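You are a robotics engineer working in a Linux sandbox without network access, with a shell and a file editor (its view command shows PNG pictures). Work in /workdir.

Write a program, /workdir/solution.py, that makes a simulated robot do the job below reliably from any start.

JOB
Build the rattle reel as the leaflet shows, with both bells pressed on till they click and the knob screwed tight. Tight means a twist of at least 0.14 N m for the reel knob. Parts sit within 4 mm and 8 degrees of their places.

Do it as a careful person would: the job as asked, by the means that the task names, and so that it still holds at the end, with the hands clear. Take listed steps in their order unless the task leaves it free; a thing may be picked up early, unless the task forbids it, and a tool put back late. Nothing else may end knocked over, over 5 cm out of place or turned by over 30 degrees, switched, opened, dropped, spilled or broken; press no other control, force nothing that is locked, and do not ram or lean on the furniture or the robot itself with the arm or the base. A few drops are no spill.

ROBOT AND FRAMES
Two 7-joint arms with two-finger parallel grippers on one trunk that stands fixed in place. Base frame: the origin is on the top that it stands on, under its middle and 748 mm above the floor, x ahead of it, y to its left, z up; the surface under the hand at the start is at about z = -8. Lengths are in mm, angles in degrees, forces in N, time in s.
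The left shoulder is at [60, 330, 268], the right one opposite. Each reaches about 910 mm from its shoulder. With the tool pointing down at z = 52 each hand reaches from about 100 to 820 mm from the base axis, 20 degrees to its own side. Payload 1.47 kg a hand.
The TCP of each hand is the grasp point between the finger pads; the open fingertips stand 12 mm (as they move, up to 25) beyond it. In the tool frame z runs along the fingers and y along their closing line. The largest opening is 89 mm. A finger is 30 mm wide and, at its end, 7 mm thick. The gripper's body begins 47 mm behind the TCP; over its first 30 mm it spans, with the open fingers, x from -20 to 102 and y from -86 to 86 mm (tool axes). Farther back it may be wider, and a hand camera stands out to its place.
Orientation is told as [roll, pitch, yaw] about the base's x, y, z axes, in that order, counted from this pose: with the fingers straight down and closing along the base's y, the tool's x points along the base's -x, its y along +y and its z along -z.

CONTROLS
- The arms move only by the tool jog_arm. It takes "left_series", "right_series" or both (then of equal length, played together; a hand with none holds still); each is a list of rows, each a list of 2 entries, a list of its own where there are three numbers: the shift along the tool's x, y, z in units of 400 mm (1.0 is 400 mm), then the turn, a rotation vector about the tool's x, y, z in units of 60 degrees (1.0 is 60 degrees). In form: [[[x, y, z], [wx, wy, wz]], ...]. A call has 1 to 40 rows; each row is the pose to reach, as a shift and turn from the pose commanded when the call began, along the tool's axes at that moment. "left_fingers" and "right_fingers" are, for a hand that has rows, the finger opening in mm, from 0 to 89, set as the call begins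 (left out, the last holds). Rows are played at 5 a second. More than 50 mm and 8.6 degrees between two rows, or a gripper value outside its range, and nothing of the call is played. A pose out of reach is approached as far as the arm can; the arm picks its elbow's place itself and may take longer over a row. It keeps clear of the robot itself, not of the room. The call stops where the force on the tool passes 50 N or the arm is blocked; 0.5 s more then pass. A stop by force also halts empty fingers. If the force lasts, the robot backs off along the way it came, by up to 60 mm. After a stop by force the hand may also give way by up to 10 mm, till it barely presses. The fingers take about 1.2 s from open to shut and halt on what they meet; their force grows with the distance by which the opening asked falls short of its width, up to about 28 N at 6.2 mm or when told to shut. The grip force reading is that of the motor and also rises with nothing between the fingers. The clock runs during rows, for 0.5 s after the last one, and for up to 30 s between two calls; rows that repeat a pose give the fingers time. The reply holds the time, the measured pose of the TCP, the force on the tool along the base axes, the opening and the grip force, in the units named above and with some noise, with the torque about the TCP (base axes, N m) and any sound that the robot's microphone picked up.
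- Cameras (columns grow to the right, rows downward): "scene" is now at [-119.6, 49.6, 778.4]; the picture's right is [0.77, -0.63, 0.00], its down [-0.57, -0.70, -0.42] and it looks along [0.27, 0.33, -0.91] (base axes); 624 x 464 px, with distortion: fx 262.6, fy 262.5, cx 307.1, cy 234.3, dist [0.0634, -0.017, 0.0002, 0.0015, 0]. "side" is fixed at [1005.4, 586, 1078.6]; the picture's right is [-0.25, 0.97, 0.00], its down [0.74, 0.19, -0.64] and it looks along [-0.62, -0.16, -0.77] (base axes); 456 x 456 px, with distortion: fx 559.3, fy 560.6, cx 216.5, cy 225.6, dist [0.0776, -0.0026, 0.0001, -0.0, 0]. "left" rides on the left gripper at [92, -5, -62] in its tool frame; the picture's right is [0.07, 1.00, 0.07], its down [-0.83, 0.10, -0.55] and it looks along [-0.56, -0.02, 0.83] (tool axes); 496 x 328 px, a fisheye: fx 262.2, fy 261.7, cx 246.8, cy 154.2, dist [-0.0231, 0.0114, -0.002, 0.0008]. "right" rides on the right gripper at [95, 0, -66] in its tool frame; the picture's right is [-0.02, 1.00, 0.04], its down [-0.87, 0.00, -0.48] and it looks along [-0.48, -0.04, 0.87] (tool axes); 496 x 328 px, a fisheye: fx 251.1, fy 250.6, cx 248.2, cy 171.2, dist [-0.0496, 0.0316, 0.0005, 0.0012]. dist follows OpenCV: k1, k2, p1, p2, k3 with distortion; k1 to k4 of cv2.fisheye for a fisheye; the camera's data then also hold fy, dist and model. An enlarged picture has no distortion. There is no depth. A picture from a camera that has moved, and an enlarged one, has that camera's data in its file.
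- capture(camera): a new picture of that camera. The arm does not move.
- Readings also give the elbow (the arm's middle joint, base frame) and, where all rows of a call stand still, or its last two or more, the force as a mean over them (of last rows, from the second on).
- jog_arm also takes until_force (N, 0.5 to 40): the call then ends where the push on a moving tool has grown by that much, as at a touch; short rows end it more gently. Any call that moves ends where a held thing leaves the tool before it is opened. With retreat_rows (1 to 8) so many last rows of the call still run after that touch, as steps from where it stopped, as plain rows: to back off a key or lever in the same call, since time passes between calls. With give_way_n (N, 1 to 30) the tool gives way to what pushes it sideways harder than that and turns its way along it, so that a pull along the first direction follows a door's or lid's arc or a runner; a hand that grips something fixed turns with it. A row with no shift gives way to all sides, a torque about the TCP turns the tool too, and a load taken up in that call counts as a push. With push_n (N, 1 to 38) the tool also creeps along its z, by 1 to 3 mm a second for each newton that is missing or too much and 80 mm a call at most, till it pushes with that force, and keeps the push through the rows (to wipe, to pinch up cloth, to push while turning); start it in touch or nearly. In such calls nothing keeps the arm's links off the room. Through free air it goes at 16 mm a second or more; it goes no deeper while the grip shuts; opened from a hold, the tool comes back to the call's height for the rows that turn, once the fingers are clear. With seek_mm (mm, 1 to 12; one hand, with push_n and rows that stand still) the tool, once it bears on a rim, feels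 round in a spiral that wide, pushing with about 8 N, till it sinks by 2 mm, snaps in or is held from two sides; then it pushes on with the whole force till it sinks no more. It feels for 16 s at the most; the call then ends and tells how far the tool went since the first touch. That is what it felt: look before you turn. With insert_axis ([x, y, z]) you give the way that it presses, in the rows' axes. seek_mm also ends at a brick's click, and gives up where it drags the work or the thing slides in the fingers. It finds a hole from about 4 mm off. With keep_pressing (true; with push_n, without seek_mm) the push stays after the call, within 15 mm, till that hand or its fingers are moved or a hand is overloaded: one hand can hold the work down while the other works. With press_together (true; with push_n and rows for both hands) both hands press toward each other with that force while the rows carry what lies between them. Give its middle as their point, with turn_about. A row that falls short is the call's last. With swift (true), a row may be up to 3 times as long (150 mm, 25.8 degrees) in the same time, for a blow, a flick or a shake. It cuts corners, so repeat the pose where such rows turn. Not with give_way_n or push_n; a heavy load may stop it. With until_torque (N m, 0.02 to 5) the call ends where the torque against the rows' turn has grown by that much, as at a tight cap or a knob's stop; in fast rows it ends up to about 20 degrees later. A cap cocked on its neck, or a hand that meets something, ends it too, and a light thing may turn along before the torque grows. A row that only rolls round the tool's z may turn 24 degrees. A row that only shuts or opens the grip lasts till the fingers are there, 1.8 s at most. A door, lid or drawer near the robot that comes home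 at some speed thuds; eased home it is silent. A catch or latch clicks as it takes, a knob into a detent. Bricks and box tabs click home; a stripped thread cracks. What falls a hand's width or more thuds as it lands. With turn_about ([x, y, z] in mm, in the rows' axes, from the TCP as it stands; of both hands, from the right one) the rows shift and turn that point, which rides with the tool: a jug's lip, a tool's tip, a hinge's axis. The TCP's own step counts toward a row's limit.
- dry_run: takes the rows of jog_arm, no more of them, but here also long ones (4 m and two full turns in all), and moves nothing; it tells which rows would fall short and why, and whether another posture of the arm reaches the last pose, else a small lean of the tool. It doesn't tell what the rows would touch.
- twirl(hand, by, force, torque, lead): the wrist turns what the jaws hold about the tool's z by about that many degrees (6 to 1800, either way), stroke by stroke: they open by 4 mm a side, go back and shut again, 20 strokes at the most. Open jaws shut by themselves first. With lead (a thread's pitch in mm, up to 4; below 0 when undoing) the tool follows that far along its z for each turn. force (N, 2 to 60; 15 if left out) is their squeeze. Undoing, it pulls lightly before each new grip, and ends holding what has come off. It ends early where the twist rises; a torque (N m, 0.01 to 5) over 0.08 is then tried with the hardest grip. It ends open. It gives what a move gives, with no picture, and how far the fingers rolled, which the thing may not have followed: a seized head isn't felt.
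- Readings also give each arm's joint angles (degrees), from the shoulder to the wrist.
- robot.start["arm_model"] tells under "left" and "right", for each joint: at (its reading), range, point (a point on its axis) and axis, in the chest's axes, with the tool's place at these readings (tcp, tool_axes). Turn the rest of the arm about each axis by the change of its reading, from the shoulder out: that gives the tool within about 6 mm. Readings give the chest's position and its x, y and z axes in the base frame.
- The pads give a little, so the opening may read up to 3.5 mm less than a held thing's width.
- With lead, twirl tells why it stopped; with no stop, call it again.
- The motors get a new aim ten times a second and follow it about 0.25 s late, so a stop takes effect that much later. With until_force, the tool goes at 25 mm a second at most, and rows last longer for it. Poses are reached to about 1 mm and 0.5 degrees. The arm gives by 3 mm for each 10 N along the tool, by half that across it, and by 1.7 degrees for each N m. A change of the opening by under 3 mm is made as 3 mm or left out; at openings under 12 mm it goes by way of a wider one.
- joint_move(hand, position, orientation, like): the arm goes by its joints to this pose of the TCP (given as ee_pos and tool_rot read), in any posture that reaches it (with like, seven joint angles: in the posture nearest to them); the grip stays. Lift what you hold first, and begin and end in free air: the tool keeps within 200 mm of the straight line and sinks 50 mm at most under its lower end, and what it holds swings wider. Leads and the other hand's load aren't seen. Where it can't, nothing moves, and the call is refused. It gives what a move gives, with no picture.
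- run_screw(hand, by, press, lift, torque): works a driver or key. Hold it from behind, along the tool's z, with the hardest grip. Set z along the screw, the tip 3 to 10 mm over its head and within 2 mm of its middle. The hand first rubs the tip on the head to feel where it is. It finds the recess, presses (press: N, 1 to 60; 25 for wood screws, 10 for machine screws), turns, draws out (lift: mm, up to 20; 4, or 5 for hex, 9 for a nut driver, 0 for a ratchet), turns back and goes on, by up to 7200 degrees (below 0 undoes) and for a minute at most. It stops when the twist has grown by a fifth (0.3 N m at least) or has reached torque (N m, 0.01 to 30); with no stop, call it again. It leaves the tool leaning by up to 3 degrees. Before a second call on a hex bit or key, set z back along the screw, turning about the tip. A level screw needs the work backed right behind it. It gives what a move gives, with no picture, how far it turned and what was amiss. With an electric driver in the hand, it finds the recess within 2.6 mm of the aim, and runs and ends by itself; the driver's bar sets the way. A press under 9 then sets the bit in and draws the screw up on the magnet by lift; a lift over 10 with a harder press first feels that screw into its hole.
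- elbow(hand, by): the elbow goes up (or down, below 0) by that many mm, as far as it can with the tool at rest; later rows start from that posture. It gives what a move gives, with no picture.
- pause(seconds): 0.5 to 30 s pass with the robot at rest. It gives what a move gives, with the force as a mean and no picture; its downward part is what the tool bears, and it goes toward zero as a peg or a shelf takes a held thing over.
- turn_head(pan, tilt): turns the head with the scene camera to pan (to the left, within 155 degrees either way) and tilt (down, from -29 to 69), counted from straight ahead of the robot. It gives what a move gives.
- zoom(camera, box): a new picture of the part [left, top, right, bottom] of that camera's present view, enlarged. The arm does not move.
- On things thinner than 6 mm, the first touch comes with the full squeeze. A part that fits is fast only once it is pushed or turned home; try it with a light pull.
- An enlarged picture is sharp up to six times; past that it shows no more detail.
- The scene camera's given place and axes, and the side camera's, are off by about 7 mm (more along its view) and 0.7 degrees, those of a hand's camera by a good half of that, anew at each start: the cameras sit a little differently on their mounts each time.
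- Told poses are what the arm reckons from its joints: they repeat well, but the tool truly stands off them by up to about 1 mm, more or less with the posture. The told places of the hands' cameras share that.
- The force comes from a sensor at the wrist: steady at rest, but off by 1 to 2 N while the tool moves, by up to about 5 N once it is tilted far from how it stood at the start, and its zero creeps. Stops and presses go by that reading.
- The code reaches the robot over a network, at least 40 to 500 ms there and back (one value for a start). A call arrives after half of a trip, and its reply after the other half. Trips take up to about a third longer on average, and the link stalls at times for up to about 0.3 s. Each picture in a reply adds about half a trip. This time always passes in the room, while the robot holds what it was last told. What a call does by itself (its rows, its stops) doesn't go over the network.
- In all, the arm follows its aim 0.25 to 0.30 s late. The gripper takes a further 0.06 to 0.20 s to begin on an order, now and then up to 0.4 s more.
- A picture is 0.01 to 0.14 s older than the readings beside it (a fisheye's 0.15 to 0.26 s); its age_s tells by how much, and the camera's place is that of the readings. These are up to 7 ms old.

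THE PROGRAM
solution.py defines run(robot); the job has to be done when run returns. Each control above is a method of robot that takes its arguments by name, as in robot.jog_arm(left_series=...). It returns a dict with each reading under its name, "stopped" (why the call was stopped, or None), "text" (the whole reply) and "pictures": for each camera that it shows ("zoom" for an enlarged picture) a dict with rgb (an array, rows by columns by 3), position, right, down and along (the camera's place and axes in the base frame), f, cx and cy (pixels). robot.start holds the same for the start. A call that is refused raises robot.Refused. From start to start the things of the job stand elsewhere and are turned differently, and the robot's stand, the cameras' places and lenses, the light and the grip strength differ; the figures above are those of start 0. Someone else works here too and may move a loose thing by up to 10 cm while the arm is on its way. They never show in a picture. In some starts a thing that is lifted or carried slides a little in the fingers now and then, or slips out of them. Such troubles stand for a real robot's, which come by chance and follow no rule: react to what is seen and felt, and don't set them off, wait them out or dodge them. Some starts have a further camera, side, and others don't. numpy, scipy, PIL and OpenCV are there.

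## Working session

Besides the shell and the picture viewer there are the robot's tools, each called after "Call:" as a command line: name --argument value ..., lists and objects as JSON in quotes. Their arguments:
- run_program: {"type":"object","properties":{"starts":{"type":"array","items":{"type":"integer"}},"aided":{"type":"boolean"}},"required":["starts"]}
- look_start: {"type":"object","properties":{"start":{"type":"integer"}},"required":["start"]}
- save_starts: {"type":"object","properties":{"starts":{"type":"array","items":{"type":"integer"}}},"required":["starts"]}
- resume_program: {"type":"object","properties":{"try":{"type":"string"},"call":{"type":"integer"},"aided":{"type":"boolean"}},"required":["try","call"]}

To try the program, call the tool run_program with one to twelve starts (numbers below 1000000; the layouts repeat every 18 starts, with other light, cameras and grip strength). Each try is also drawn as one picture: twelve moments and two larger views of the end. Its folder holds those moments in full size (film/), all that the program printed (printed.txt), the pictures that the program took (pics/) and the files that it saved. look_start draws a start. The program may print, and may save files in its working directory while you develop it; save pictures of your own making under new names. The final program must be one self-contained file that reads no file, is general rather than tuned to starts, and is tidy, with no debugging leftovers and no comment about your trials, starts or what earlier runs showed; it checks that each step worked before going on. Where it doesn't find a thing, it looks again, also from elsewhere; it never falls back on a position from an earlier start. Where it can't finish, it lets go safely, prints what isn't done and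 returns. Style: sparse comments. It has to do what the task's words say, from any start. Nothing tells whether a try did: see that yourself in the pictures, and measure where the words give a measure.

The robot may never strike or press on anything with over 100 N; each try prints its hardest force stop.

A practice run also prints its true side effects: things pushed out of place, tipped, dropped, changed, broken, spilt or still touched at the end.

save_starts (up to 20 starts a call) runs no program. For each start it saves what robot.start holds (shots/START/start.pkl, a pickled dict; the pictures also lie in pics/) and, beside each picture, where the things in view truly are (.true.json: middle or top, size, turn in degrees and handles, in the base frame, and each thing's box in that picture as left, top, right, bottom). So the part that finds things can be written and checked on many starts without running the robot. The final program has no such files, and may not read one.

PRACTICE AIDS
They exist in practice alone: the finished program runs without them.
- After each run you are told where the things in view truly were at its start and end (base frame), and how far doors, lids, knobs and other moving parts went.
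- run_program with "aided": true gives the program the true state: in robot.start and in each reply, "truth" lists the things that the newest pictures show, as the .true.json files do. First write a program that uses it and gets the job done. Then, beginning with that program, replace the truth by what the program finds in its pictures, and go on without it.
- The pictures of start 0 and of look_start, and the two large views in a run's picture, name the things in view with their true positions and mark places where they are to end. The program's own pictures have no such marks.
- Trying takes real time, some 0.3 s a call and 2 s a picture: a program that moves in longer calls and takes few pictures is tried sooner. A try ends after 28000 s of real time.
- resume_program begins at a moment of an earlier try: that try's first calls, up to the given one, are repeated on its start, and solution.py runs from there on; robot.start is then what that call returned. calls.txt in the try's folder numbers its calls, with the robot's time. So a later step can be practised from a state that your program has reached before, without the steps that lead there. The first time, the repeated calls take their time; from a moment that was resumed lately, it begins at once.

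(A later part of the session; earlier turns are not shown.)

```bash
cd /workdir && cat src/10_geom.py src/20_shapes.py
```

```text
"""Builds the rattle reel: spacer, pegged disc, two bells, four rungs, cover disc, knob."""
import contextlib
import itertools

import cv2
import numpy as np
from scipy.optimize import least_squares
from scipy.sparse.csgraph import dijkstra
from scipy.spatial import cKDTree
from scipy.spatial.transform import Rotation

# ---------------------------------------------------------------- geometry

X, Y, Z = np.eye(3)
DOWN = np.diag([-1.0, 1.0, -1.0])


def norm(v):
    return np.linalg.norm(v, axis=-1)


def unit(v):
    return v / (norm(v)[..., None] + 1e-12)


def turn(rotvec):
    return Rotation.from_rotvec(np.array(rotvec, float), degrees=True).as_matrix()


def rotvec(R):
    return Rotation.from_matrix(R).as_rotvec(degrees=True)


def heading(v):
    return np.degrees(np.arctan2(v[1], v[0]))


def compass(degrees):
    a = np.radians(degrees)
    return np.stack([np.cos(a), np.sin(a), 0 * a], -1)


def wrap(degrees, period=360):
    return (degrees + period / 2) % period - period / 2


def angle(a, b):
    return np.degrees(np.arctan2(norm(np.cross(a, b)), a @ b))


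def swing(a, b):
    """The least turn that takes direction a to direction b."""
    return turn(unit(np.cross(a, b)) * angle(a, b))


def grid(reach, step):
    span = np.arange(-reach, reach + 0.1, step)
    return np.stack(np.meshgrid(span, span, [0]), -1).reshape(-1, 3)


def box_distance(P, centre, half):
    d = abs(P - centre) - half
    return norm(np.maximum(d, 0)) + np.minimum(d.max(-1), 0)


def line_distance(P, a, b):
    along = np.clip((P - a) @ (b - a) / ((b - a) @ (b - a) + 1e-9), 0, 1)
    return norm(P - a - along[..., None] * (b - a))


class Pose:
    def __init__(self, p=(0, 0, 0), R=None):
        self.p = np.array(p, float)
        self.R = np.eye(3) if R is None else np.array(R, float)

    def __matmul__(self, other):
        return Pose(self(other.p), self.R @ other.R)

    def __call__(self, points):
        return np.asarray(points, float) @ self.R.T + self.p

    def __add__(self, shift):
        return Pose(self.p + shift, self.R)

    @property
    def inv(self):
        return Pose(-self.R.T @ self.p, self.R.T)

    @property
    def axis(self):
        return self.R[:, 2]

    @property
    def yaw(self):
        return heading(self.R[:, 0])

    def turned(self, R, about):
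        return Pose(about + R @ (self.p - about), R @ self.R)


def leaning(yaw, lean):
    """Tool axes with the camera toward `yaw` and raised by `lean`; the fingers close level."""
    return turn(Z * (yaw + 180)) @ turn(Y * lean) @ DOWN


def finger_tip(opening):
    """How far the fingertips stand beyond the TCP; the fingers swing on 55 mm links."""
    return np.sqrt(55 ** 2 - (opening / 2 - 9) ** 2) - 30


# ---------------------------------------------------------------- the kit, at full size

class Shape:
    """Turned bodies (x, y, outline as radius and height), flat circles (x, y, z, radius, facing) and a board."""

    def __init__(self, name, bodies, circles=(), board=None, period=None):
        self.name, self.circles, self.board, self.period = name, list(circles), board, period
        self.bodies = [(x, y, np.array(outline, float)) for x, y, outline in bodies]
        self.height = max(o[:, 1].max() for _, _, o in self.bodies)
        self.radius = np.hypot(*board[:2]) if board else self.bodies[0][2][:, 0].max()
        self.middle = Z * (board[2] if board else self.height / 2)

    def inside(self, P, skin=0.25):
        hit = np.zeros(P.shape[:-1], bool)
        for x, y, o in self.bodies:
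            z = o[:, 1] + 1e-4 * np.arange(len(o))
            r = np.minimum(np.interp(P[..., 2] + skin, z, o[:, 0], 0, 0), np.interp(P[..., 2] - skin, z, o[:, 0], 0, 0))
            hit |= np.hypot(P[..., 0] - x, P[..., 1] - y) < r - skin
        if self.board:
            a, b, h = self.board
            hit |= (abs(P - h / 2 * Z) < np.array([a, b, h / 2]) - skin).all(-1)
        return hit

    def distance(self, P):
        gap = box_distance(P, (0, 0, self.board[2] / 2), np.multiply(self.board, (1, 1, 0.5))) if self.board else np.inf
        for x, y, o in self.bodies:
            flat = np.stack([np.hypot(P[..., 0] - x, P[..., 1] - y), P[..., 2]], -1)
            for (r0, z0), (r1, z1) in zip(o, o[1:]):
                gap = np.minimum(gap, box_distance(flat, (0, (z0 + z1) / 2), (max(r0, r1), (z1 - z0) / 2)))
        return gap

    def hull(self, spare=0.0):
        """Points round the board, or else round the main body."""
        if self.board:
            return np.array(list(itertools.product((-1, 1), (-1, 1), (0, 1)))) * np.add(self.board, (spare, spare, 0))
        ring = compass(np.arange(0, 360, 30))
        return np.vstack([(r + spare) * ring + (z + spare * (2 * z / self.height - 1)) * Z for r, z in self.bodies[0][2]])

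    def rests(self, tilt, spot, size):
        """Its poses, every way round, when it lies at this tilt with its middle over the spot."""
        yaws = np.arange(0, 360, 15) if tilt % 180 else np.arange(0, self.period or 1, 400 / self.radius)
        tipped = Pose(R=turn(Y * tilt))
        tipped += -size * (tipped(self.middle) * [1, 1, 0] + Z * tipped(self.hull())[:, 2].min())
        return [Pose(spot, turn(Z * yaw)) @ tipped for yaw in yaws]

    def hides(self, P, eye):
        steps = np.r_[0.8, 1.6, np.arange(2.5, max(2.2 * self.radius, 1.2 * self.height, 110), 2.5)]
        return self.inside(P[:, None] + unit(eye - P)[:, None] * steps[:, None]).any(1)

    def edges(self, eye, density=1.0):
        """Points and tangents of the edges and outlines that show from the eye."""
        points, tangents = [], []

        def ring(centre, r):
            out = compass(np.linspace(0, 360, max(8, int(12 * density * r ** 0.6)), endpoint=False))
            return centre + r * out, out

        def line(a, b):
            n = int(np.ceil(1.6 * density * norm(b - a) ** 0.65))
            points.append(a + (b - a) * ((np.arange(n) + 0.5) / n)[:, None])
            tangents.append(np.tile(unit(b - a), (n, 1)))

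        for x, y, o in self.bodies:
            foot = np.array([x, y, 0.0])
            e = eye - foot
            step = np.diff(np.vstack([[0, o[0, 1]], o, [0, o[-1, 1]]]), axis=0)
            normals = unit(step[:, ::-1] * [1, -1])
            for i, (r, z) in enumerate(o):
                P, out = ring(foot + z * Z, r)
                below, above = (((eye - P) * (n[0] * out + n[1] * Z)).sum(1) > 0 for n in normals[i:i + 2])
                keep = below | above if normals[i] @ normals[i + 1] < 0.66 else below ^ above
                points.append(P[keep])
                tangents.append(np.cross(Z, out[keep]))
                nr, nz = normals[i + 1]
                if nr > 0.01 and abs(c := (r - nz * (e[2] - z) / nr) / (norm(e[:2]) + 1e-9)) < 1:
                    for side in (-1, 1):
                        out = compass(heading(e) + side * np.degrees(np.arccos(c)))
                        line(foot + r * out + z * Z, foot + o[i + 1, 0] * out + o[i + 1, 1] * Z)
        for x, y, z, r, facing in self.circles:
            if (eye[2] - z) * facing > 0:
                P, out = ring(np.array([x, y, z]), r)
                points.append(P)
                tangents.append(np.cross(Z, out))
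        if self.board:
            corners = np.array([[1, 1, 1], [-1, 1, 1], [-1, -1, 1], [1, -1, 1]]) * np.array(self.board, float)
            for a, b in zip(corners, np.roll(corners, 1, 0)):
                line(a, b)
        P, T = np.vstack(points), np.vstack(tangents)
        shown = ~self.hides(P, eye)
        return P[shown], T[shown]


def joined(pieces, size):
    """One shape from upright (shape, pose) pieces."""
    bodies, circles = [], []
    for shape, pose in pieces:
        pose = Pose(pose.p / size, turn(Z * pose.yaw))
        bodies += [(*pose([x, y, 0])[:2], outline + [0, pose.p[2]]) for x, y, outline in shape.bodies]
        circles += [(*pose(c[:3]), *c[3:]) for c in shape.circles]
    return Shape('reel', bodies, circles)


def around(radius, degrees):
    return [tuple(radius * compass(a)[:2]) for a in degrees]


PEGS, STUDS = around(40, (0, 90, 180, 270)), around(33.3, (45, 225))
DISC = [(53, 0), (54, 1), (54, 9), (53.2, 9.6), (13, 10)]
SCREWS = [(x, y, 18, 4.25, 1) for x in (-70, 70) for y in (-45, 45)]

PLATE = Shape('wall plate', [(0, 0, [(4, 18), (4, 124.3), (3, 126.2)])], SCREWS + [(0, 0, 18, 20, 1)],
              board=(84.6, 59.6, 16.6), period=180)
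SPACER = Shape('spacer', [(0, 0, [(13, 0), (13, 14)])], [(0, 0, 14, 4.6, 1), (0, 0, 0, 4.6, -1)])
PEGGED = Shape('pegged disc', [(0, 0, DISC + [(13, 30)])]
               + [(x, y, [(4, 10), (4, 17.2), (2, 20)]) for x, y in PEGS]
               + [(x, y, [(3, 10), (3, 14.2), (1.8, 15.9)]) for x, y in STUDS],
               [(0, 0, 30, 4.6, 1), (0, 0, 0, 4.6, -1)], period=180)
BELL = Shape('bell', [(0, 0, [(8, 0), (8, 7.8), (9.9, 9.7), (10.5, 10.9), (10.5, 20), (9.6, 21.8), (4.1, 26.6)])],
             [(0, 0, 0, 3.5, -1)])
RUNG = Shape('rung', [(0, 0, [(9.5, 0), (9.5, 50), (4.6, 50), (4.6, 57.1), (2.1, 60.6)])], [(0, 0, 0, 4.6, -1)])
COVER = Shape('cover disc', [(0, 0, DISC + [(13, 26)])],
              [(0, 0, 26, 4.6, 1), (0, 0, 0, 4.6, -1)] + [(x, y, z, 5.2, s) for x, y in PEGS for z, s in ((10, 1), (0, -1))],
              period=90)
KNOB = Shape('knob', [(0, 0, [(10, 0), (10, 9), (16.1, 9), (16.1, 19), (15.3, 20)])])

KIT = {PLATE: 1, SPACER: 1, PEGGED: 1, BELL: 2, RUNG: 4, COVER: 1, KNOB: 1}
SEAT = {SPACER: 18, PEGGED: 32, BELL: 42, RUNG: 42, COVER: 92, KNOB: 118}
```

```bash
cd /workdir && cat src/30_vision.py src/40_finding.py
```

```text
# ---------------------------------------------------------------- fitting shapes to pictures

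OPPONENT = np.array([[0.33, 0.33, 0.33], [1.0, -1.0, 0.0], [0.4, 0.4, -0.8]], np.float32)


def sample(image, uv):
    flat = np.clip(uv.reshape(-1, 2), -9, 9999).astype(np.float32)
    padded = np.vstack([flat, np.zeros((1024 - len(flat) % 1024, 2), np.float32)]).reshape(-1, 1024, 2)
    out = cv2.remap(image, padded, None, cv2.INTER_LINEAR)
    return out.reshape((-1,) + image.shape[2:])[:len(flat)].reshape(uv.shape[:-1] + image.shape[2:])


def blur(image, sigma):
    return cv2.GaussianBlur(image, (0, 0), sigma)


class View:
    """A pinhole picture; `open` marks the pixels that the robot doesn't cover."""

    def __init__(self, picture, camera, tool=None):
        self.rgb = np.asarray(picture['rgb'], np.float32)
        self.camera, self.tool = camera, tool
        self.f, self.centre = picture['f'], np.array([picture['cx'], picture['cy']])
        self.colour = blur(self.rgb @ OPPONENT.T, 0.8)
        self.open = np.zeros(self.rgb.shape[:2], np.float32)
        self.open[3:-3, 3:-3] = 1
        self.grains = {}

    def project(self, P):
        q = self.camera.inv(P)
        return q[..., :2] / np.maximum(q[..., 2:], 1) * self.f + self.centre

    def pixels_per_mm(self, point):
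        return self.f / max(self.camera.inv(point)[2], 1)

    def paint(self, mask, corners, value):
        if self.camera.inv(corners)[:, 2].min() > 10:
            cv2.fillConvexPoly(mask, cv2.convexHull(np.int32(self.project(corners).round())), value)

    def cover(self, corners):
        self.paint(self.open, corners, 0)

    def shows(self, points):
        return (sample(self.open, self.project(points)) > 0.99).mean()

    def grain(self, sigma):
        """Edge strength (0 to 1) times the cosine and sine of twice the edge's direction."""
        if sigma not in self.grains:
            colour = blur(self.colour, sigma / 2)
            gx, gy = (cv2.Sobel(colour, -1, *d) * sigma / 8 / np.sqrt(colour[..., :1] + 15) for d in ((1, 0), (0, 1)))
            xx, yy, xy = (gx * gx).sum(2), (gy * gy).sum(2), (gx * gy).sum(2)
            self.grains[sigma] = blur(np.dstack([xx - yy, 2 * xy]) * (self.open / (xx + yy + 0.3 ** 2))[..., None], sigma / 2)
        return self.grains[sigma]

    def search(self, shape, poses, size, reach, others=(), step=1.5):
        """Slides the shape in each pose up to `reach` mm over the table; (score, pose) pairs, the best first."""
        shifts = grid(reach, step)
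        grain = self.grain(max(1, round(step * self.pixels_per_mm(poses[0].p) * 0.8)))
        found = []
        for pose in poses:
            P, _, n = self.outline(shape, pose, size, 0.5, others)
            wanted = np.c_[n[:, 0] ** 2 - n[:, 1] ** 2, 2 * n[:, 0] * n[:, 1]]
            score = np.einsum('spk,pk->s', sample(grain, self.project(pose(P * size) + shifts[:, None])), wanted)
            found.append((score.max() / (len(P) + 5), pose + shifts[score.argmax()]))
        return sorted(found, key=lambda f: -f[0])

    def outline(self, shape, pose, size, density=1.0, others=()):
        """Edge points in the shape's frame, their pixels and their normals in the picture."""
        P, T = shape.edges(pose.inv(self.camera.p) / size, density)
        for other, at in others:
            shown = ~other.hides(at.inv(pose(P * size)) / size, at.inv(self.camera.p) / size)
            P, T = P[shown], T[shown]
        uv = self.project(pose(P * size))
        along = unit(self.project(pose((P + 0.1 * T) * size)) - uv)
        return P, uv, along[:, ::-1] * [1, -1]

    def match(self, shape, pose, size, reach, others=()):
        """For each edge point the likeliest edge of the picture within `reach` pixels, and its weight."""
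        P, uv, n = self.outline(shape, pose, size, others=others)
        keep = sample(self.open, uv) > 0.99
        P, uv, n = P[keep], uv[keep], n[keep]
        offsets = np.arange(-np.ceil(reach) - 2, np.ceil(reach) + 2.1, 0.5)
        across = uv[:, None] + n[:, None] * offsets[:, None]
        side = (n[:, ::-1] * [1, -1])[:, None]
        strips = [sample(self.colour, across + k * side) for k in (-1.5, 0, 1.5)]
        mean = sum(strips) / 3
        slope = norm(mean[:, 2:] - mean[:, :-2])
        skew = norm(strips[2] - strips[0])[:, 2:-2] / 3
        left, mid, right = slope[:, :-2], slope[:, 1:-1], slope[:, 2:]
        peak = (mid >= left) & (mid > right) & (skew < 0.55 * mid) & (sample(self.open, across[:, 2:-2]) > 0.99)
        contrast = mid / np.sqrt(mean[:, 2:-2, 0] + 15)
        strength = peak * contrast ** 2 / (contrast ** 2 + 0.3 ** 2)
        where = offsets[2:-2] + 0.25 * (right - left) / np.maximum(2 * mid - left - right, 1e-6) * peak
        best = np.arange(len(P)), (strength * np.exp(-1.2 * (where / reach) ** 2)).argmax(1)
        return P, uv + n * where[best][:, None], n, strength[best]


class Fit:
    """Moves a shape onto its edges. `slack` is how far it may shift (mm) and turn (degrees) along `axes`."""

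    def __init__(self, shape, views, pose, size, slack, reach=2.0, axes=np.eye(3), others=(), growth=0.0):
        slack = np.r_[slack, growth]
        middle = pose(shape.middle * size)

        def moved(x):
            x = x * slack
            return pose.turned(turn(axes @ x[3:6]), middle) + axes @ x[:3], size + x[6]

        def misses(x):
            at, grown = moved(x)
            return np.concatenate([((v.project(at(P * grown)) - uv) * n).sum(1) for v, (P, uv, n, _) in zip(views, found)])

        x = np.zeros(7)
        scale = max(v.pixels_per_mm(middle) for v in views)
        last = max(2.0, 0.5 * scale)
        for span in np.geomspace(max(1.25 * last, reach * scale), last, 5):
            found = [v.match(shape, *moved(x), span, others) for v in views]
            strength = np.concatenate([f[3] for f in found])
            r = misses(x)
            J = np.stack([(misses(x + 1e-3 * e) - r) / 1e-3 for e in np.eye(7)], 1)
            for _ in range(4):
                w = strength / (1 + (r / (0.35 * span)) ** 2) ** 2 / (0.6 * span) ** 2
                step = -np.linalg.solve(J.T @ (J * w[:, None]) + np.eye(7), J.T @ (w * r) + x)
                x, r = x + step, r + J @ step
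        self.shape, self.found, (self.pose, self.size) = shape, found, moved(x)
        self.support = strength * np.exp(-(r / (0.75 * last)) ** 2)
        self.score = self.support.sum() / (len(r) + 10)


# ---------------------------------------------------------------- finding things on the table

MAP_CORNER, MAP_SIZE = np.array([-100, 900]), (900, 1800)
FLAT = [3, 3, 0, 0, 0, 8]


def round_kernel(radius):
    return cv2.getStructuringElement(cv2.MORPH_ELLIPSE, (2 * radius + 1,) * 2)


def peaks(image, apart, least, most):
    rows, columns = np.nonzero((image > least) & (image == cv2.dilate(image, np.ones((apart, apart)))))
    return np.c_[columns, rows][np.argsort(-image[rows, columns])[:most]]


def looks_like(shape, paint, ground):
    """Whether the colours within an outline, and those round it, suit the shape."""
    if min(len(paint), len(ground)) < 20:
        return False
    (r, g, b), (wood, *_) = np.median(paint, 0) + 8, np.median(ground, 0) + 8
    mottle = np.diff(np.percentile(np.log(paint[:, 1] + 20), [8, 92]))[0]
    if shape in (SPACER, KNOB):
        return r < 0.65 * wood and 0.85 * g < r < 1.7 * g and b > 0.5 * r
    if shape is RUNG:
        return r < 0.7 * wood and g > 0.8 * r and g * g > 1.15 * r * b
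    if shape is BELL:
        return r > g > 1.3 * b and mottle > 0.3
    if shape is PEGGED:
        return r > 1.35 * g
    return shape is PLATE or 0.9 * g < r < 1.65 * g and g > 1.25 * b


def paleness(rgb):
    rgb = cv2.medianBlur(np.uint8(rgb), 5) + np.float32(10)
    return rgb[..., 2] / rgb[..., :2].max(2)


def leaflet_points(across, up):
    """Points of a leaflet's face, given from the middle of its foot; it leans back by 30 degrees."""
    across, up = (a.ravel() for a in np.meshgrid(across, up))
    return np.c_[across, 0.5 * up, 0.866 * up]


def find_leaflets(view, table):
    """The poses of the standing leaflets: printed, colourless faces with table in front of them."""
    pale, blue = paleness(view.rgb), cv2.medianBlur(view.rgb[..., 2], 5) + 10
    wood = view.project(grid(150, 20) + 300 * X)
    paper = np.minimum((pale - np.median(sample(pale, wood)) - 0.1) / 0.1, (pale - 0.55) / 0.1)
    paper = np.minimum(paper, (blue / np.percentile(blue, 88) - 0.5) / 0.1).clip(-1, 1) * view.open
    face = leaflet_points(np.linspace(-195, 195, 9), np.linspace(12, 280, 6))
    rim = np.vstack([leaflet_points(np.linspace(-195, 195, 12), [-16]), leaflet_points([-228, 228], np.linspace(12, 280, 6))])
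    points = np.vstack([face, rim])
    weights = np.r_[np.where(face[:, 2] < 20, 2.0, 1.0), [-1.5] * len(rim)]
    weights /= abs(weights).sum()
    shifts = np.mgrid[0:1000:25, -1000:1001:25, 0:1].reshape(3, -1).T + table * Z
    leaflets = []
    for _ in range(2):
        best = (0, Pose())
        coarse = (5, [leaflets[0].yaw] if leaflets else range(-200, 21, 8), shifts)
        for sigma, yaws, moves in [coarse] + [(1 + k, np.arange(-5, 6) * k, grid(30 * k, 5 * k)) for k in (1.2, 0.4)]:
            soft, begin, tries = blur(paper, sigma), best[1], []
            for yaw in yaws:
                pose = begin @ Pose(R=turn(Z * yaw))
                score = sample(soft, view.project(pose(points) + moves[:, None])) @ weights
                tries.append((score.max(), pose + moves[score.argmax()]))
            best = max(tries, key=lambda t: t[0])
        if best[0] > 0.2:
            leaflets.append(best[1])
            view.paint(paper, best[1](leaflet_points([-260, 260], [-40, 350])), -1)
    return leaflets


class Overhead(View):
    """Pictures from one place, redrawn as if taken straight down, at a pixel to each mm of the table."""

    def __init__(self, views, table):
        eye = views[0].camera.p
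        self.table, camera = table, Pose(eye, np.diag([1, -1, -1]))
        lens = dict(f=eye[2] - table, cx=eye[0] - MAP_CORNER[0], cy=MAP_CORNER[1] - eye[1])
        rays = camera.R @ np.array([[1, 0, -lens['cx']], [0, 1, -lens['cy']], [0, 0, lens['f']]])
        rgb, shown = np.zeros(MAP_SIZE[::-1] + (3,), np.float32), np.zeros(MAP_SIZE[::-1], np.float32)
        columns, rows = np.meshgrid(*map(np.arange, MAP_SIZE), sparse=True)
        for v in views:
            H = np.array([[v.f, 0, v.centre[0]], [0, v.f, v.centre[1]], [0, 0, 1]]) @ v.camera.R.T @ rays
            frame = blur(np.pad(np.ones_like(v.open[8:-8, 8:-8]), 8), 3)
            part, share, free = (cv2.warpPerspective(a, H, MAP_SIZE, flags=cv2.INTER_LINEAR | cv2.WARP_INVERSE_MAP)
                                 for a in (v.rgb, frame, v.open))
            share *= H[2, 0] * columns + H[2, 1] * rows + H[2, 2] > 0
            rgb += share[..., None] * (part - rgb)
            shown += share * (free - shown)
        super().__init__(dict(lens, rgb=rgb), camera)
        self.open *= shown > 0.8
        tone = np.log(cv2.medianBlur(np.uint8(rgb), 5) + np.float32(25))
        self.busy = cv2.morphologyEx(tone, cv2.MORPH_GRADIENT, round_kernel(2)).max(2)

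    def spot(self, uv, height=0.0):
        """The place on the table under what shows at this pixel from this height."""
        ray = self.camera.R @ np.r_[uv - self.centre, self.f]
        return self.camera.p + ray * (1 - height / self.f) - height * Z

    def rings(self, radius, height, most):
        radius *= self.f / (self.f - height)
        x, y = np.meshgrid(*[np.arange(-int(radius) - 6, int(radius) + 7)] * 2)
        band = np.exp(-((np.hypot(x, y) - radius) / (1 + 0.03 * radius)) ** 2 + 2j * np.arctan2(y, x))
        band /= abs(band).sum()
        score = sum(cv2.filter2D(self.grain(2)[..., i], -1, k) for i, k in enumerate((band.real, band.imag)))
        return peaks(score, 41, 0.25, most)

    def specks(self):
        """Small dark or glinting things with calm table round them."""
        tone = np.log(cv2.pyrDown(self.rgb[..., :2]) + 25)
        free = cv2.pyrDown(self.open)
        dark = cv2.morphologyEx(tone, cv2.MORPH_BLACKHAT, round_kernel(12)).max(2) * free
        ring = np.float32(round_kernel(22) - np.pad(round_kernel(15), 7))
        unrest, seen = (cv2.filter2D(a, -1, ring) for a in (cv2.pyrDown(np.float32(self.busy > 0.15)) * free, free))
        score = blur(dark, 3) * (free > 0.99) * (blur(cv2.pyrDown(self.busy), 5) > 0.1)
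        return [2 * uv for uv in peaks(score, 17, 0.18, 300) if unrest[uv[1], uv[0]] < 0.3 * seen[uv[1], uv[0]]]

    def colours(self, shape, pose, size):
        """The colours within the shape's outline and round it."""
        marks = np.zeros(self.open.shape, np.uint8)
        for spare, mark in ((14, 2), (5, 0), (-2, 1)):
            self.paint(marks, pose(shape.hull(spare) * size), mark)
        x, y, w, h = cv2.boundingRect(marks)
        window = np.s_[y:y + h, x:x + w]
        return [self.rgb[window][(marks[window] == mark) & (self.open[window] > 0)] for mark in (1, 2)]

    def identify(self, kinds, uv, size, growth):
        """The best fit among these (shape, tilt) for the thing at this pixel, if any is good."""
        fits = []
        for shape, tilt in kinds:
            spot = self.spot(uv, 10 if tilt or shape in (PEGGED, COVER) else shape.middle[2])
            sizes = size + growth * np.array([-1, 0, 1]) if growth and shape.period else [size]
            tries = [(*self.search(shape, shape.rests(tilt, spot, s), s, 4.5 if shape.period else 4 + shape.height / 4)[0], s)
                     for s in sizes]
            score, pose, grown = max(tries, key=lambda t: t[0])
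            if score > 0.2 and looks_like(shape, *self.colours(shape, pose, grown)):
                fits.append(Fit(shape, [self], pose, grown, FLAT, growth=growth / 2))
        fits = [fit for fit in fits if merit(fit) > 0.5]
        return max(fits, key=merit) if fits else None

    def parts(self, kinds, size, growth):
        """Fits for all things of these kinds. Each is covered once it is found."""
        found = []
        for shapes, clues in (([PLATE], lambda: self.rings(20 * size, 17, 6)), ([PEGGED, COVER], lambda: self.rings(53.5 * size, 10, 6)),
                              ([SPACER, KNOB, RUNG, BELL], self.specks)):
            wanted = [kind for kind in kinds if kind[0] in shapes]
            for uv in clues() if wanted else ():
                if self.open[uv[1], uv[0]] and (fit := self.identify(wanted, uv, size, growth)):
                    found.append(fit)
                    self.cover(fit.pose(np.vstack([fit.shape.hull(4), Z * (fit.shape.height + 8)]) * fit.size))
        return found

    def clutter(self):
        """Sharp edges of things that haven't the colour of wood."""
        pale = paleness(self.rgb)
        calm = (self.busy < 0.1) & (self.open > 0)
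        wood = np.percentile(pale[calm], 35) if calm.any() else 0.4
        return (self.busy > 0.4) & (pale > max(wood + 0.15, 0.55))


def merit(fit):
    """A bell mirrors the table, so less of its outline shows."""
    return 0.42 + 0.3 * fit.score if fit.shape is BELL else fit.score
```

```bash
cd /workdir && cat src/45_room.py src/50_arm.py src/60_hand.py
```

```text
# ---------------------------------------------------------------- what stands about

class Part:
    def __init__(self, shape, pose, merit=1.0):
        self.shape, self.pose, self.merit, self.fitted = shape, pose, merit, False


class Room:
    def __init__(self, pan):
        self.table, self.size, self.pan = -5.0, 0.98, pan
        self.parts, self.leaflets, self.clutter = [], [], None

    def middle(self, part):
        return part.pose(part.shape.middle * self.size)

    def mast_distance(self, P):
        P = P @ turn(Z * self.pan)
        foot = box_distance(np.stack([norm(P[..., :2]), P[..., 2]], -1), (0, 0), (56, 75))
        bracket = box_distance(P, (-19, 0, 90), (93, 27, 18))
        return np.minimum(np.minimum(foot, bracket), line_distance(P, 100 * Z, 760 * Z - 130 * X) - 28)

    def distances(self, P, skip=()):
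        """From the points to each thing on the table in turn."""
        yield self.mast_distance(P)
        for leaflet in self.leaflets:
            Q = leaflet.inv(P)
            yield np.maximum(box_distance(Q, (0, 102, 0), (222, 104, 280)), Q @ [0, -0.87, 0.5] - 6)
        for part in self.parts:
            if part not in skip:
                gap = norm(P - part.pose.p) - np.hypot(part.shape.radius, part.shape.height)
                near = gap < 60
                gap[near] = part.shape.distance(part.pose.inv(P[near]) / self.size) * self.size
                yield gap
        if self.clutter:
            gap = P[..., 2] - self.table - CLUTTER_HEIGHT
            near = gap < 60
            gap[near] = np.maximum(gap[near], self.clutter.query(P[near][:, :2])[0] - 3)
            yield gap


CLUTTER_HEIGHT = 70


# ---------------------------------------------------------------- the arms

# Balls that fill the upright right arm (the left is its mirror image): link, place from the shoulder, radius.
ARM_BALLS = np.array(
    [(0, 0, 0, -235, 50), (0, 0, 0, -180, 50), (0, 0, 0, -120, 50), (1, 0, 0, -60, 52), (1, 0, -5, 0, 56),
     (2, 0, 90, 0, 54), (2, 0, 92, 60, 50), (2, 0, 80, 112, 52), (2, 0, 20, 115, 54), (2, 0, 0, 170, 48),
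     (3, 18, 0, 235, 50), (3, 52, 5, 293, 54), (4, 52, -70, 293, 48), (4, 20, -72, 335, 46),
     (4, -20, -50, 370, 48), (4, -25, 0, 385, 48), (4, -25, 0, 435, 45), (5, -25, 0, 485, 44), (5, -25, 10, 535, 46),
     (5, -25, 50, 585, 40), (5, -25, 55, 635, 42), (6, -25, -5, 635, 48), (6, -65, 0, 640, 44),
     (6, -101, 0, 630, 46), (6, -101, 0, 680, 44), (7, -101, 0, 720, 46)], float)


def gripper_balls(opening):
    """Balls (x, y, z, radius) that fill the gripper and its camera, in the tool's frame."""
    tip, y = finger_tip(opening), opening / 2
    knuckle = np.array([0, 55 + 0.28 * opening, -40 - 0.28 * opening, 9])
    half = [(x, y + 3.5, tip - d, 3.5) for x in np.linspace(-12.5, 12.5, 5) for d in (3.5, 10, 18, 27, 36)]
    half += [(x, y + 9, tip - d, 4.5) for x in (-5, 5) for d in (14, 23, 32)]
    half += [(x, *(a * np.array([y + 11, tip - 46]) + (1 - a) * np.array([26, -50])), 9) for x in (-8, 8) for a in (1, 0.5)]
    half += [a * knuckle + (1 - a) * np.array([0, y + 16, tip - 50, 9]) for a in (0.33, 0.66, 1)]
    half += [(x, side, -55, 8) for x in (-17, 0, 17) for side in (5, 15, 30, 45)]
    half += [(0, 27, -75, 28), (0, 22, -105, 32), (0, 12, -135, 38), (0, 0, -75, 28)]
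    half += [(x, 11, z, 8) for x in (-51, -38) for z in (-88, -102, -116)]
    half += [(90, 4, -83, 17), (68, 0, -101, 9), (50, 0, -113, 9)]
    half = np.array(half, float)
    return np.vstack([half, half * [1, -1, 1, 1]])


class Kinematics:
    def __init__(self, model, chest):
        self.axes, self.points = unit(np.array(model['axis']) @ chest.R.T), chest(model['point'])
        self.low, self.high = np.array(model['range']).T
        R, t = (a[0] for a in self.links(-np.array([model['at']])))
        self.tool = Pose(t[7], R[7]) @ chest @ Pose(model['tcp'], turn(rotvec(np.array(model['tool_axes']).T)))
        self.axes = np.einsum('jab,jb->ja', R[:7], self.axes)
        self.points = np.einsum('jab,jb->ja', R[:7], self.points) + t[:7]
        self.shoulder = self.points[0]

    def links(self, q):
        """For each row of joint angles, how each link has moved from the upright arm."""
        R, t = np.tile(np.eye(3), (len(q), 8, 1, 1)), np.zeros((len(q), 8, 3))
        for j, (axis, point) in enumerate(zip(self.axes, self.points)):
            K, a = np.cross(np.eye(3), axis), np.radians(q[:, j])[:, None, None]
            R[:, j + 1] = R[:, j] @ (np.eye(3) + np.sin(a) * K + (1 - np.cos(a)) * (K @ K))
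            t[:, j + 1] = t[:, j] + (R[:, j] - R[:, j + 1]) @ point
        return R, t

    def pose(self, q):
        R, t = self.links(np.array([q], float))
        return Pose(t[0, 7], R[0, 7]) @ self.tool

    def balls(self, q, tool_balls):
        R, t = self.links(q)
        link = np.r_[ARM_BALLS[:, 0], [7] * len(tool_balls)].astype(int)
        upright = np.vstack([ARM_BALLS[:, 1:4] * [1, self.axes[0, 2], 1] + self.shoulder, self.tool(tool_balls[:, :3])])
        return np.einsum('nkab,kb->nka', R[:, link], upright) + t[:, link], np.r_[ARM_BALLS[:, 4], tool_balls[:, 3]]

    def facing(self, bearing, lean=-15, bend=125):
        """The plain elbow-up posture toward a bearing, tool down."""
        return np.array([bearing * self.axes[0, 2], lean, 0, bend, 0, 180 - lean - bend, 0])

    def margin(self, q):
        return np.minimum(q - self.low, self.high - q)

    def solve(self, poses, seeds):
        """Joint angles near each seed for its pose, and whether they reach it."""
        p, aim = np.array([a.p for a in poses]), np.array([a.R for a in poses])
        q = np.array(seeds, float)
        low, high = self.low + 2, self.high - 2
        for step in range(28):
            R, t = self.links(q)
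            tcp = R[:, 7] @ self.tool.p + t[:, 7]
            have = R[:, 7] @ self.tool.R
            M = have.transpose(0, 2, 1) @ aim
            roll = np.degrees(np.arctan2(M[:, 1, 0] - M[:, 0, 1], M[:, 0, 0] + M[:, 1, 1]))
            error = np.hstack([(p - tcp) / 300, np.cross(have[:, :, 2], aim[:, :, 2])])
            if step == 27 or abs(error).max() < 3e-4:
                break
            axes = np.einsum('njab,jb->nja', R[:, :6], self.axes[:6])
            points = np.einsum('njab,jb->nja', R[:, :6], self.points[:6]) + t[:, :6]
            z = have[:, None, :, 2]
            J = np.concatenate([np.cross(axes, tcp[:, None] - points) / 300, axes - (axes * z).sum(2, keepdims=True) * z], 2)
            for _ in range(2):
                dq = np.degrees(np.linalg.solve(J @ J.transpose(0, 2, 1) + 2e-3 * np.eye(6), J @ error[..., None]))[..., 0]
                J = J * ~((q[:, :6] <= low[:6]) & (dq < 0) | (q[:, :6] >= high[:6]) & (dq > 0))[..., None]
            q[:, :6] = np.clip(q[:, :6] + dq / np.maximum(1, abs(dq).max(1, keepdims=True) / 25), low[:6], high[:6])
        q[:, 6] = wrap(q[:, 6] + roll * (self.axes[6] @ self.tool.axis))
        return q, (norm(error) < 4e-3) & (M[:, 2, 2] > 0) & (self.margin(q)[:, 6] > 2)


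# ---------------------------------------------------------------- moving a hand

class Trouble(Exception):
    """A step didn't work out."""


class Missing(Trouble):
    """A part is nowhere to be seen."""


def camera_pose(picture):
    return Pose(picture['position'], turn(rotvec(np.array([picture[k] for k in ('right', 'down', 'along')]).T)))


class Rig:
    """The robot and its newest readings."""

    def __init__(self, robot):
        self.robot, self.state = robot, dict(robot.start)
        self.room = Room(self.state['head pan, tilt'][0])
        self.hands = left, right = Hand(self, 'left'), Hand(self, 'right')
        left.other, right.other = right, left

    def call(self, name, **arguments):
        try:
            reply = getattr(self.robot, name)(**arguments)
        except self.robot.Refused as refusal:
            raise Trouble(f'{name} was refused: {refusal}') from refusal
        self.state.update(reply)
        return reply

    def mask(self, view, spare):
        """Covers the arms and the mast in a picture."""
        pole = np.linspace(100 * Z, 480 * Z - 75 * X, 20)
        mast = np.vstack([[0, 0, 25, 56], np.linspace([-95, 0, 90, 32], [58, 0, 90, 32], 8), np.c_[pole, [24] * 20]])
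        balls = [(mast[:, :3] @ turn(Z * self.room.pan).T, mast[:, 3])]
        for hand in self.hands:
            (P,), r = hand.arm.balls(hand.joints[None], hand.balls(hand.opening))
            far = norm(P - view.camera.p) > (200 if norm(hand.pose.p - view.camera.p) < 150 else 0)
            balls.append((P[far], r[far]))
            view.cover(hand.arm.shoulder * [1, 1, 0] + (110 + spare) * compass(np.arange(45, 360, 90)))
        for P, r in balls:
            for p, radius in zip(P, r):
                ray = p - view.camera.p
                view.cover(p + (1.05 * radius + spare * (0.4 + norm(ray) / 2000)) * compass(np.arange(0, 360, 30)) @ swing(Z, ray).T)


class Hand:
    def __init__(self, rig, side):
        self.rig, self.room, self.side, self.other = rig, rig.room, side, None
        chest = Pose(rig.state['chest position'], np.array(rig.state['chest axes']).T)
        self.arm = Kinematics(rig.state['arm_model'][side], chest)
        self.parked = self.arm.facing(95 * np.sign(self.arm.shoulder[1]), -10, 100)
        self.lens = rig.state['pictures'][side]
        self.camera = self.pose.inv @ camera_pose(self.lens)
        self.mount, self.calibrated = Pose(), False
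        self.aim = self.pose
        self.load, self.grip = None, None

    def read(self, name):
        return np.array(self.rig.state[f'{self.side}_{name}'], float)

    @property
    def pose(self):
        return Pose(self.read('ee_pos'), Rotation.from_euler('xyz', self.read('tool_rot'), degrees=True).as_matrix() @ DOWN)

    @property
    def joints(self):
        return self.read('joint angles')

    @property
    def opening(self):
        return float(self.read('opening'))

    def jog(self, poses, fingers=None, **options):
        rows = [self.aim.inv @ pose for pose in poses]
        options[f'{self.side}_series'] = [[(row.p / 400).tolist(), (rotvec(row.R) / 60).tolist()] for row in rows]
        if fingers is not None:
            options[f'{self.side}_fingers'] = float(fingers)
        reply = self.rig.call('jog_arm', **options)
        miss = poses[-1].inv @ self.pose
        arrived = not reply['stopped'] and 'push_n' not in options and norm(miss.p) < 3 and norm(rotvec(miss.R)) < 2
        self.aim = poses[-1] if arrived else self.pose
        return arrived

    def line(self, goal, step=20, **options):
        """Goes straight to the goal, easing in and out; tells whether it got there."""
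        shift, spin = goal.p - self.aim.p, rotvec(goal.R @ self.aim.R.T)
        rows = int(min(39, 1 + np.pi / 2 * max(norm(shift) / step, norm(spin) / 8)))
        shares = (1 - np.cos(np.pi * np.r_[1:rows + 1, rows] / rows)) / 2
        return self.jog([Pose(self.aim.p + a * shift, turn(a * spin) @ self.aim.R) for a in shares], **options)

    def shift(self, by, step=20, **options):
        return self.line(self.aim + by, step, **options)

    def settle(self, goal, within=0.35):
        for _ in range(4):
            miss = goal.p - self.pose.p
            if norm(miss * [1, 1, 0.6]) < within:
                break
            if norm(miss) > 6:
                raise Trouble('the arm fell short')
            self.shift(0.85 * miss)

    def fingers(self, opening):
        self.jog([self.aim], opening)

    def balls(self, opening):
        balls = gripper_balls(opening)
        if self.load:
            hull = self.grip(self.load.shape.hull() * self.room.size)
            balls = np.vstack([balls, np.c_[hull, np.full(len(hull), 2.0)]])
        return balls

    def crowding(self, q, tool_balls, skip=(), berth=0):
        """How near each posture comes to things: 0 is clear of all, inf is touching."""
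        P, r = self.arm.balls(q, tool_balls)
        base, wrist = slice(0, 10), np.r_[19:len(ARM_BALLS), len(ARM_BALLS) + np.flatnonzero(tool_balls[:, 3] > 8)]
        own = (norm(P[:, wrist, None] - P[:, None, base]) - r[wrist, None] - r[base]).min((1, 2))
        P, r = P[:, 5:], r[5:]
        other, other_r = self.other.arm.balls(self.other.parked[None], np.zeros((0, 4)))
        gap, nearest = cKDTree(other[0]).query(P)
        least, ample = np.where(r > 39, 8, r / 8), np.maximum(8 + r, berth)
        near = [(1 - (d - r - least) / ample).max(1)
                for d in itertools.chain([gap - other_r[nearest] - 10], self.room.distances(P, (*skip, self.load)))]
        near = np.maximum(np.array(near + [1 - (own - 10) / 40]), 0)
        sunk = (P[..., 2] - r - least * (r > 5) < self.room.table).any(1)
        return np.where(sunk | (near > 1).any(0), np.inf, (near ** 2).sum(0))

    def strain(self, q):
        stops = np.maximum(0, 1 - self.arm.margin(q) / [25, 15, 25, 15, 25, 15, 35]) ** 2
        straight = np.maximum(0, 1 - abs(q[:, [3, 5]] - [22, 0]) / [20, 25]) ** 2
        return 4 * stops.sum(1) + 4 * straight.sum(1) + 0.3 * ((q[:, [2, 4]] / 60) ** 2).sum(1)

    def appraise(self, tracks, opening, skip=()):
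        """For each track (a few tool poses in a row) its cost, and the best posture to begin it in."""
        seeds = np.array([self.arm.facing(heading(t[0](-200 * Z) - self.arm.shoulder)) for t in tracks])
        q = (seeds[:, None] + ELBOWS).reshape(-1, 7)
        cost, first = np.zeros(len(q)), None
        for stage in zip(*tracks):
            live = np.flatnonzero(cost < np.inf)
            if len(live):
                new, reached = self.arm.solve([stage[i // len(ELBOWS)] for i in live], q[live])
                reached &= first is None or abs(new - q[live]).max(1) < 60
                q[live], cost[live[~reached]] = new, np.inf
                live = live[reached]
            if len(live):
                here = self.strain(q[live]) + 3 * self.crowding(q[live], gripper_balls(opening), skip)
                cost[live] += here / len(tracks[0]) ** 0.5
            first = q.copy() if first is None else first
        best = np.arange(len(tracks)) * len(ELBOWS) + cost.reshape(len(tracks), -1).argmin(1)
        return cost[best], first[best]

    def effort(self, q, start=None):
        """The small cost of getting to these postures."""
        idle = abs(self.joints - self.parked)[:6].max() < 15
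        way = (abs(q - (self.joints if start is None else start)) / [1, 1, 1, 1, 1.5, 1.5, 3]).max(-1)
        return way / 150 + (start is None) * (0.5 * idle + (not self.calibrated))

    def leg_cost(self, a, b):
        span = abs(b - a) / [1, 1, 1, 1, 1.5, 1.5, 3]
        q = np.linspace(a, b, int(span.max() / 2) + 3)
        tcp = self.arm.balls(q, np.zeros((1, 4)))[0][:, -1]
        if line_distance(tcp, tcp[0], tcp[-1]).max() > 160 or tcp[:, 2].min() < tcp[[0, -1], 2].min() - 35:
            return np.inf
        return 1 + span.max() / 50 + 2 * self.crowding(q, self.balls(self.opening), berth=35)[1:-1].sum()

    def travel(self, goal):
        """Goes by the joints to a posture, through higher ones where things are in the way."""
        if abs(self.other.joints - self.other.parked)[:6].max() > 15 and goal is not self.parked:
            self.other.park()
        ends = np.array([self.joints, goal])
        if goal is self.parked:
            ends[1, 6] = ends[0, 6]
        if abs(ends[0] - ends[1]).max() < 0.3:
            return
        raised, reached = self.arm.solve([self.arm.pose(q) + h * Z for h in (60, 130, 250) for q in ends], np.tile(ends, (3, 1)))
        plain = np.linspace(*ends, 4) * [1, 0, 0, 0, 0, 0, 1] + self.arm.facing(0, -25, 115)
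        stops = np.vstack([ends, raised[reached], plain])
        cost = 1 + (abs(stops[:, None] - stops) / [1, 1, 1, 1, 1.5, 1.5, 3]).max(2) / 50
        known, here = set(), 0
        while here != 1:
            total, before = dijkstra(cost, indices=1, return_predecessors=True)
            if total[here] == np.inf:
                raise Trouble('no free way for the arm')
            route = [here]
            while route[-1] != 1:
                route.append(before[route[-1]])
            new = {tuple(sorted(leg)) for leg in zip(route, route[1:])} - known
            known |= new
            for i, j in new:
                cost[i, j] = cost[j, i] = self.leg_cost(stops[i], stops[j])
            if not new:
                try:
                    self.joint_move(stops[route[1]])
                    here = route[1]
                except Trouble:
                    cost[here, route[1]] = cost[route[1], here] = np.inf

    def joint_move(self, q):
        pose = self.arm.pose(q)
        self.rig.call('joint_move', hand=self.side, position=pose.p.tolist(), like=q.tolist(),
                      orientation=Rotation.from_matrix(pose.R @ DOWN).as_euler('xyz', degrees=True).tolist())
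        self.aim = self.pose
        if norm(self.pose.p - pose.p) > 8:
            raise Trouble('the arm was stopped on its way')

    def park(self):
        self.travel(self.parked)

    def look(self, point, radius):
        """An enlarged picture of what lies within `radius` of the point, with the fingers masked."""
        tool, lens = self.pose, self.lens
        ray = (tool @ self.mount @ self.camera).inv(point)
        extent = np.array(lens['rgb'].shape[1::-1])
        half = np.clip(lens['f'] * np.arctan(radius / norm(ray)), 25, extent[1] / 2)
        centre = [lens['cx'], lens['cy']] + lens['f'] * np.radians(angle(ray, Z)) * unit(ray[:2])
        centre = np.clip(centre, half, extent - half)
        box = [int(a) for a in (*(centre - half), *(centre + half))]
        picture = self.rig.call('zoom', camera=self.side, box=box)['pictures']['zoom']
        view = View(picture, tool @ self.mount @ tool.inv @ camera_pose(picture), tool)
        y, tip, spare = self.opening / 2, finger_tip(self.opening), 1 if self.calibrated else 6
        for side in (-1, 1):
            view.cover(tool([(x, side * (y + out), z) for x in (-16 - spare, 16 + spare) for out, z in
                             ((-spare, tip + spare), (8 + spare, tip + spare), (14 + spare, tip - 10), (30, tip - 60), (-spare, tip - 60))]))
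        return view


ELBOWS = np.outer([0, -1, 1], [40, 0, -45, 0, 0, 0, 0])
```

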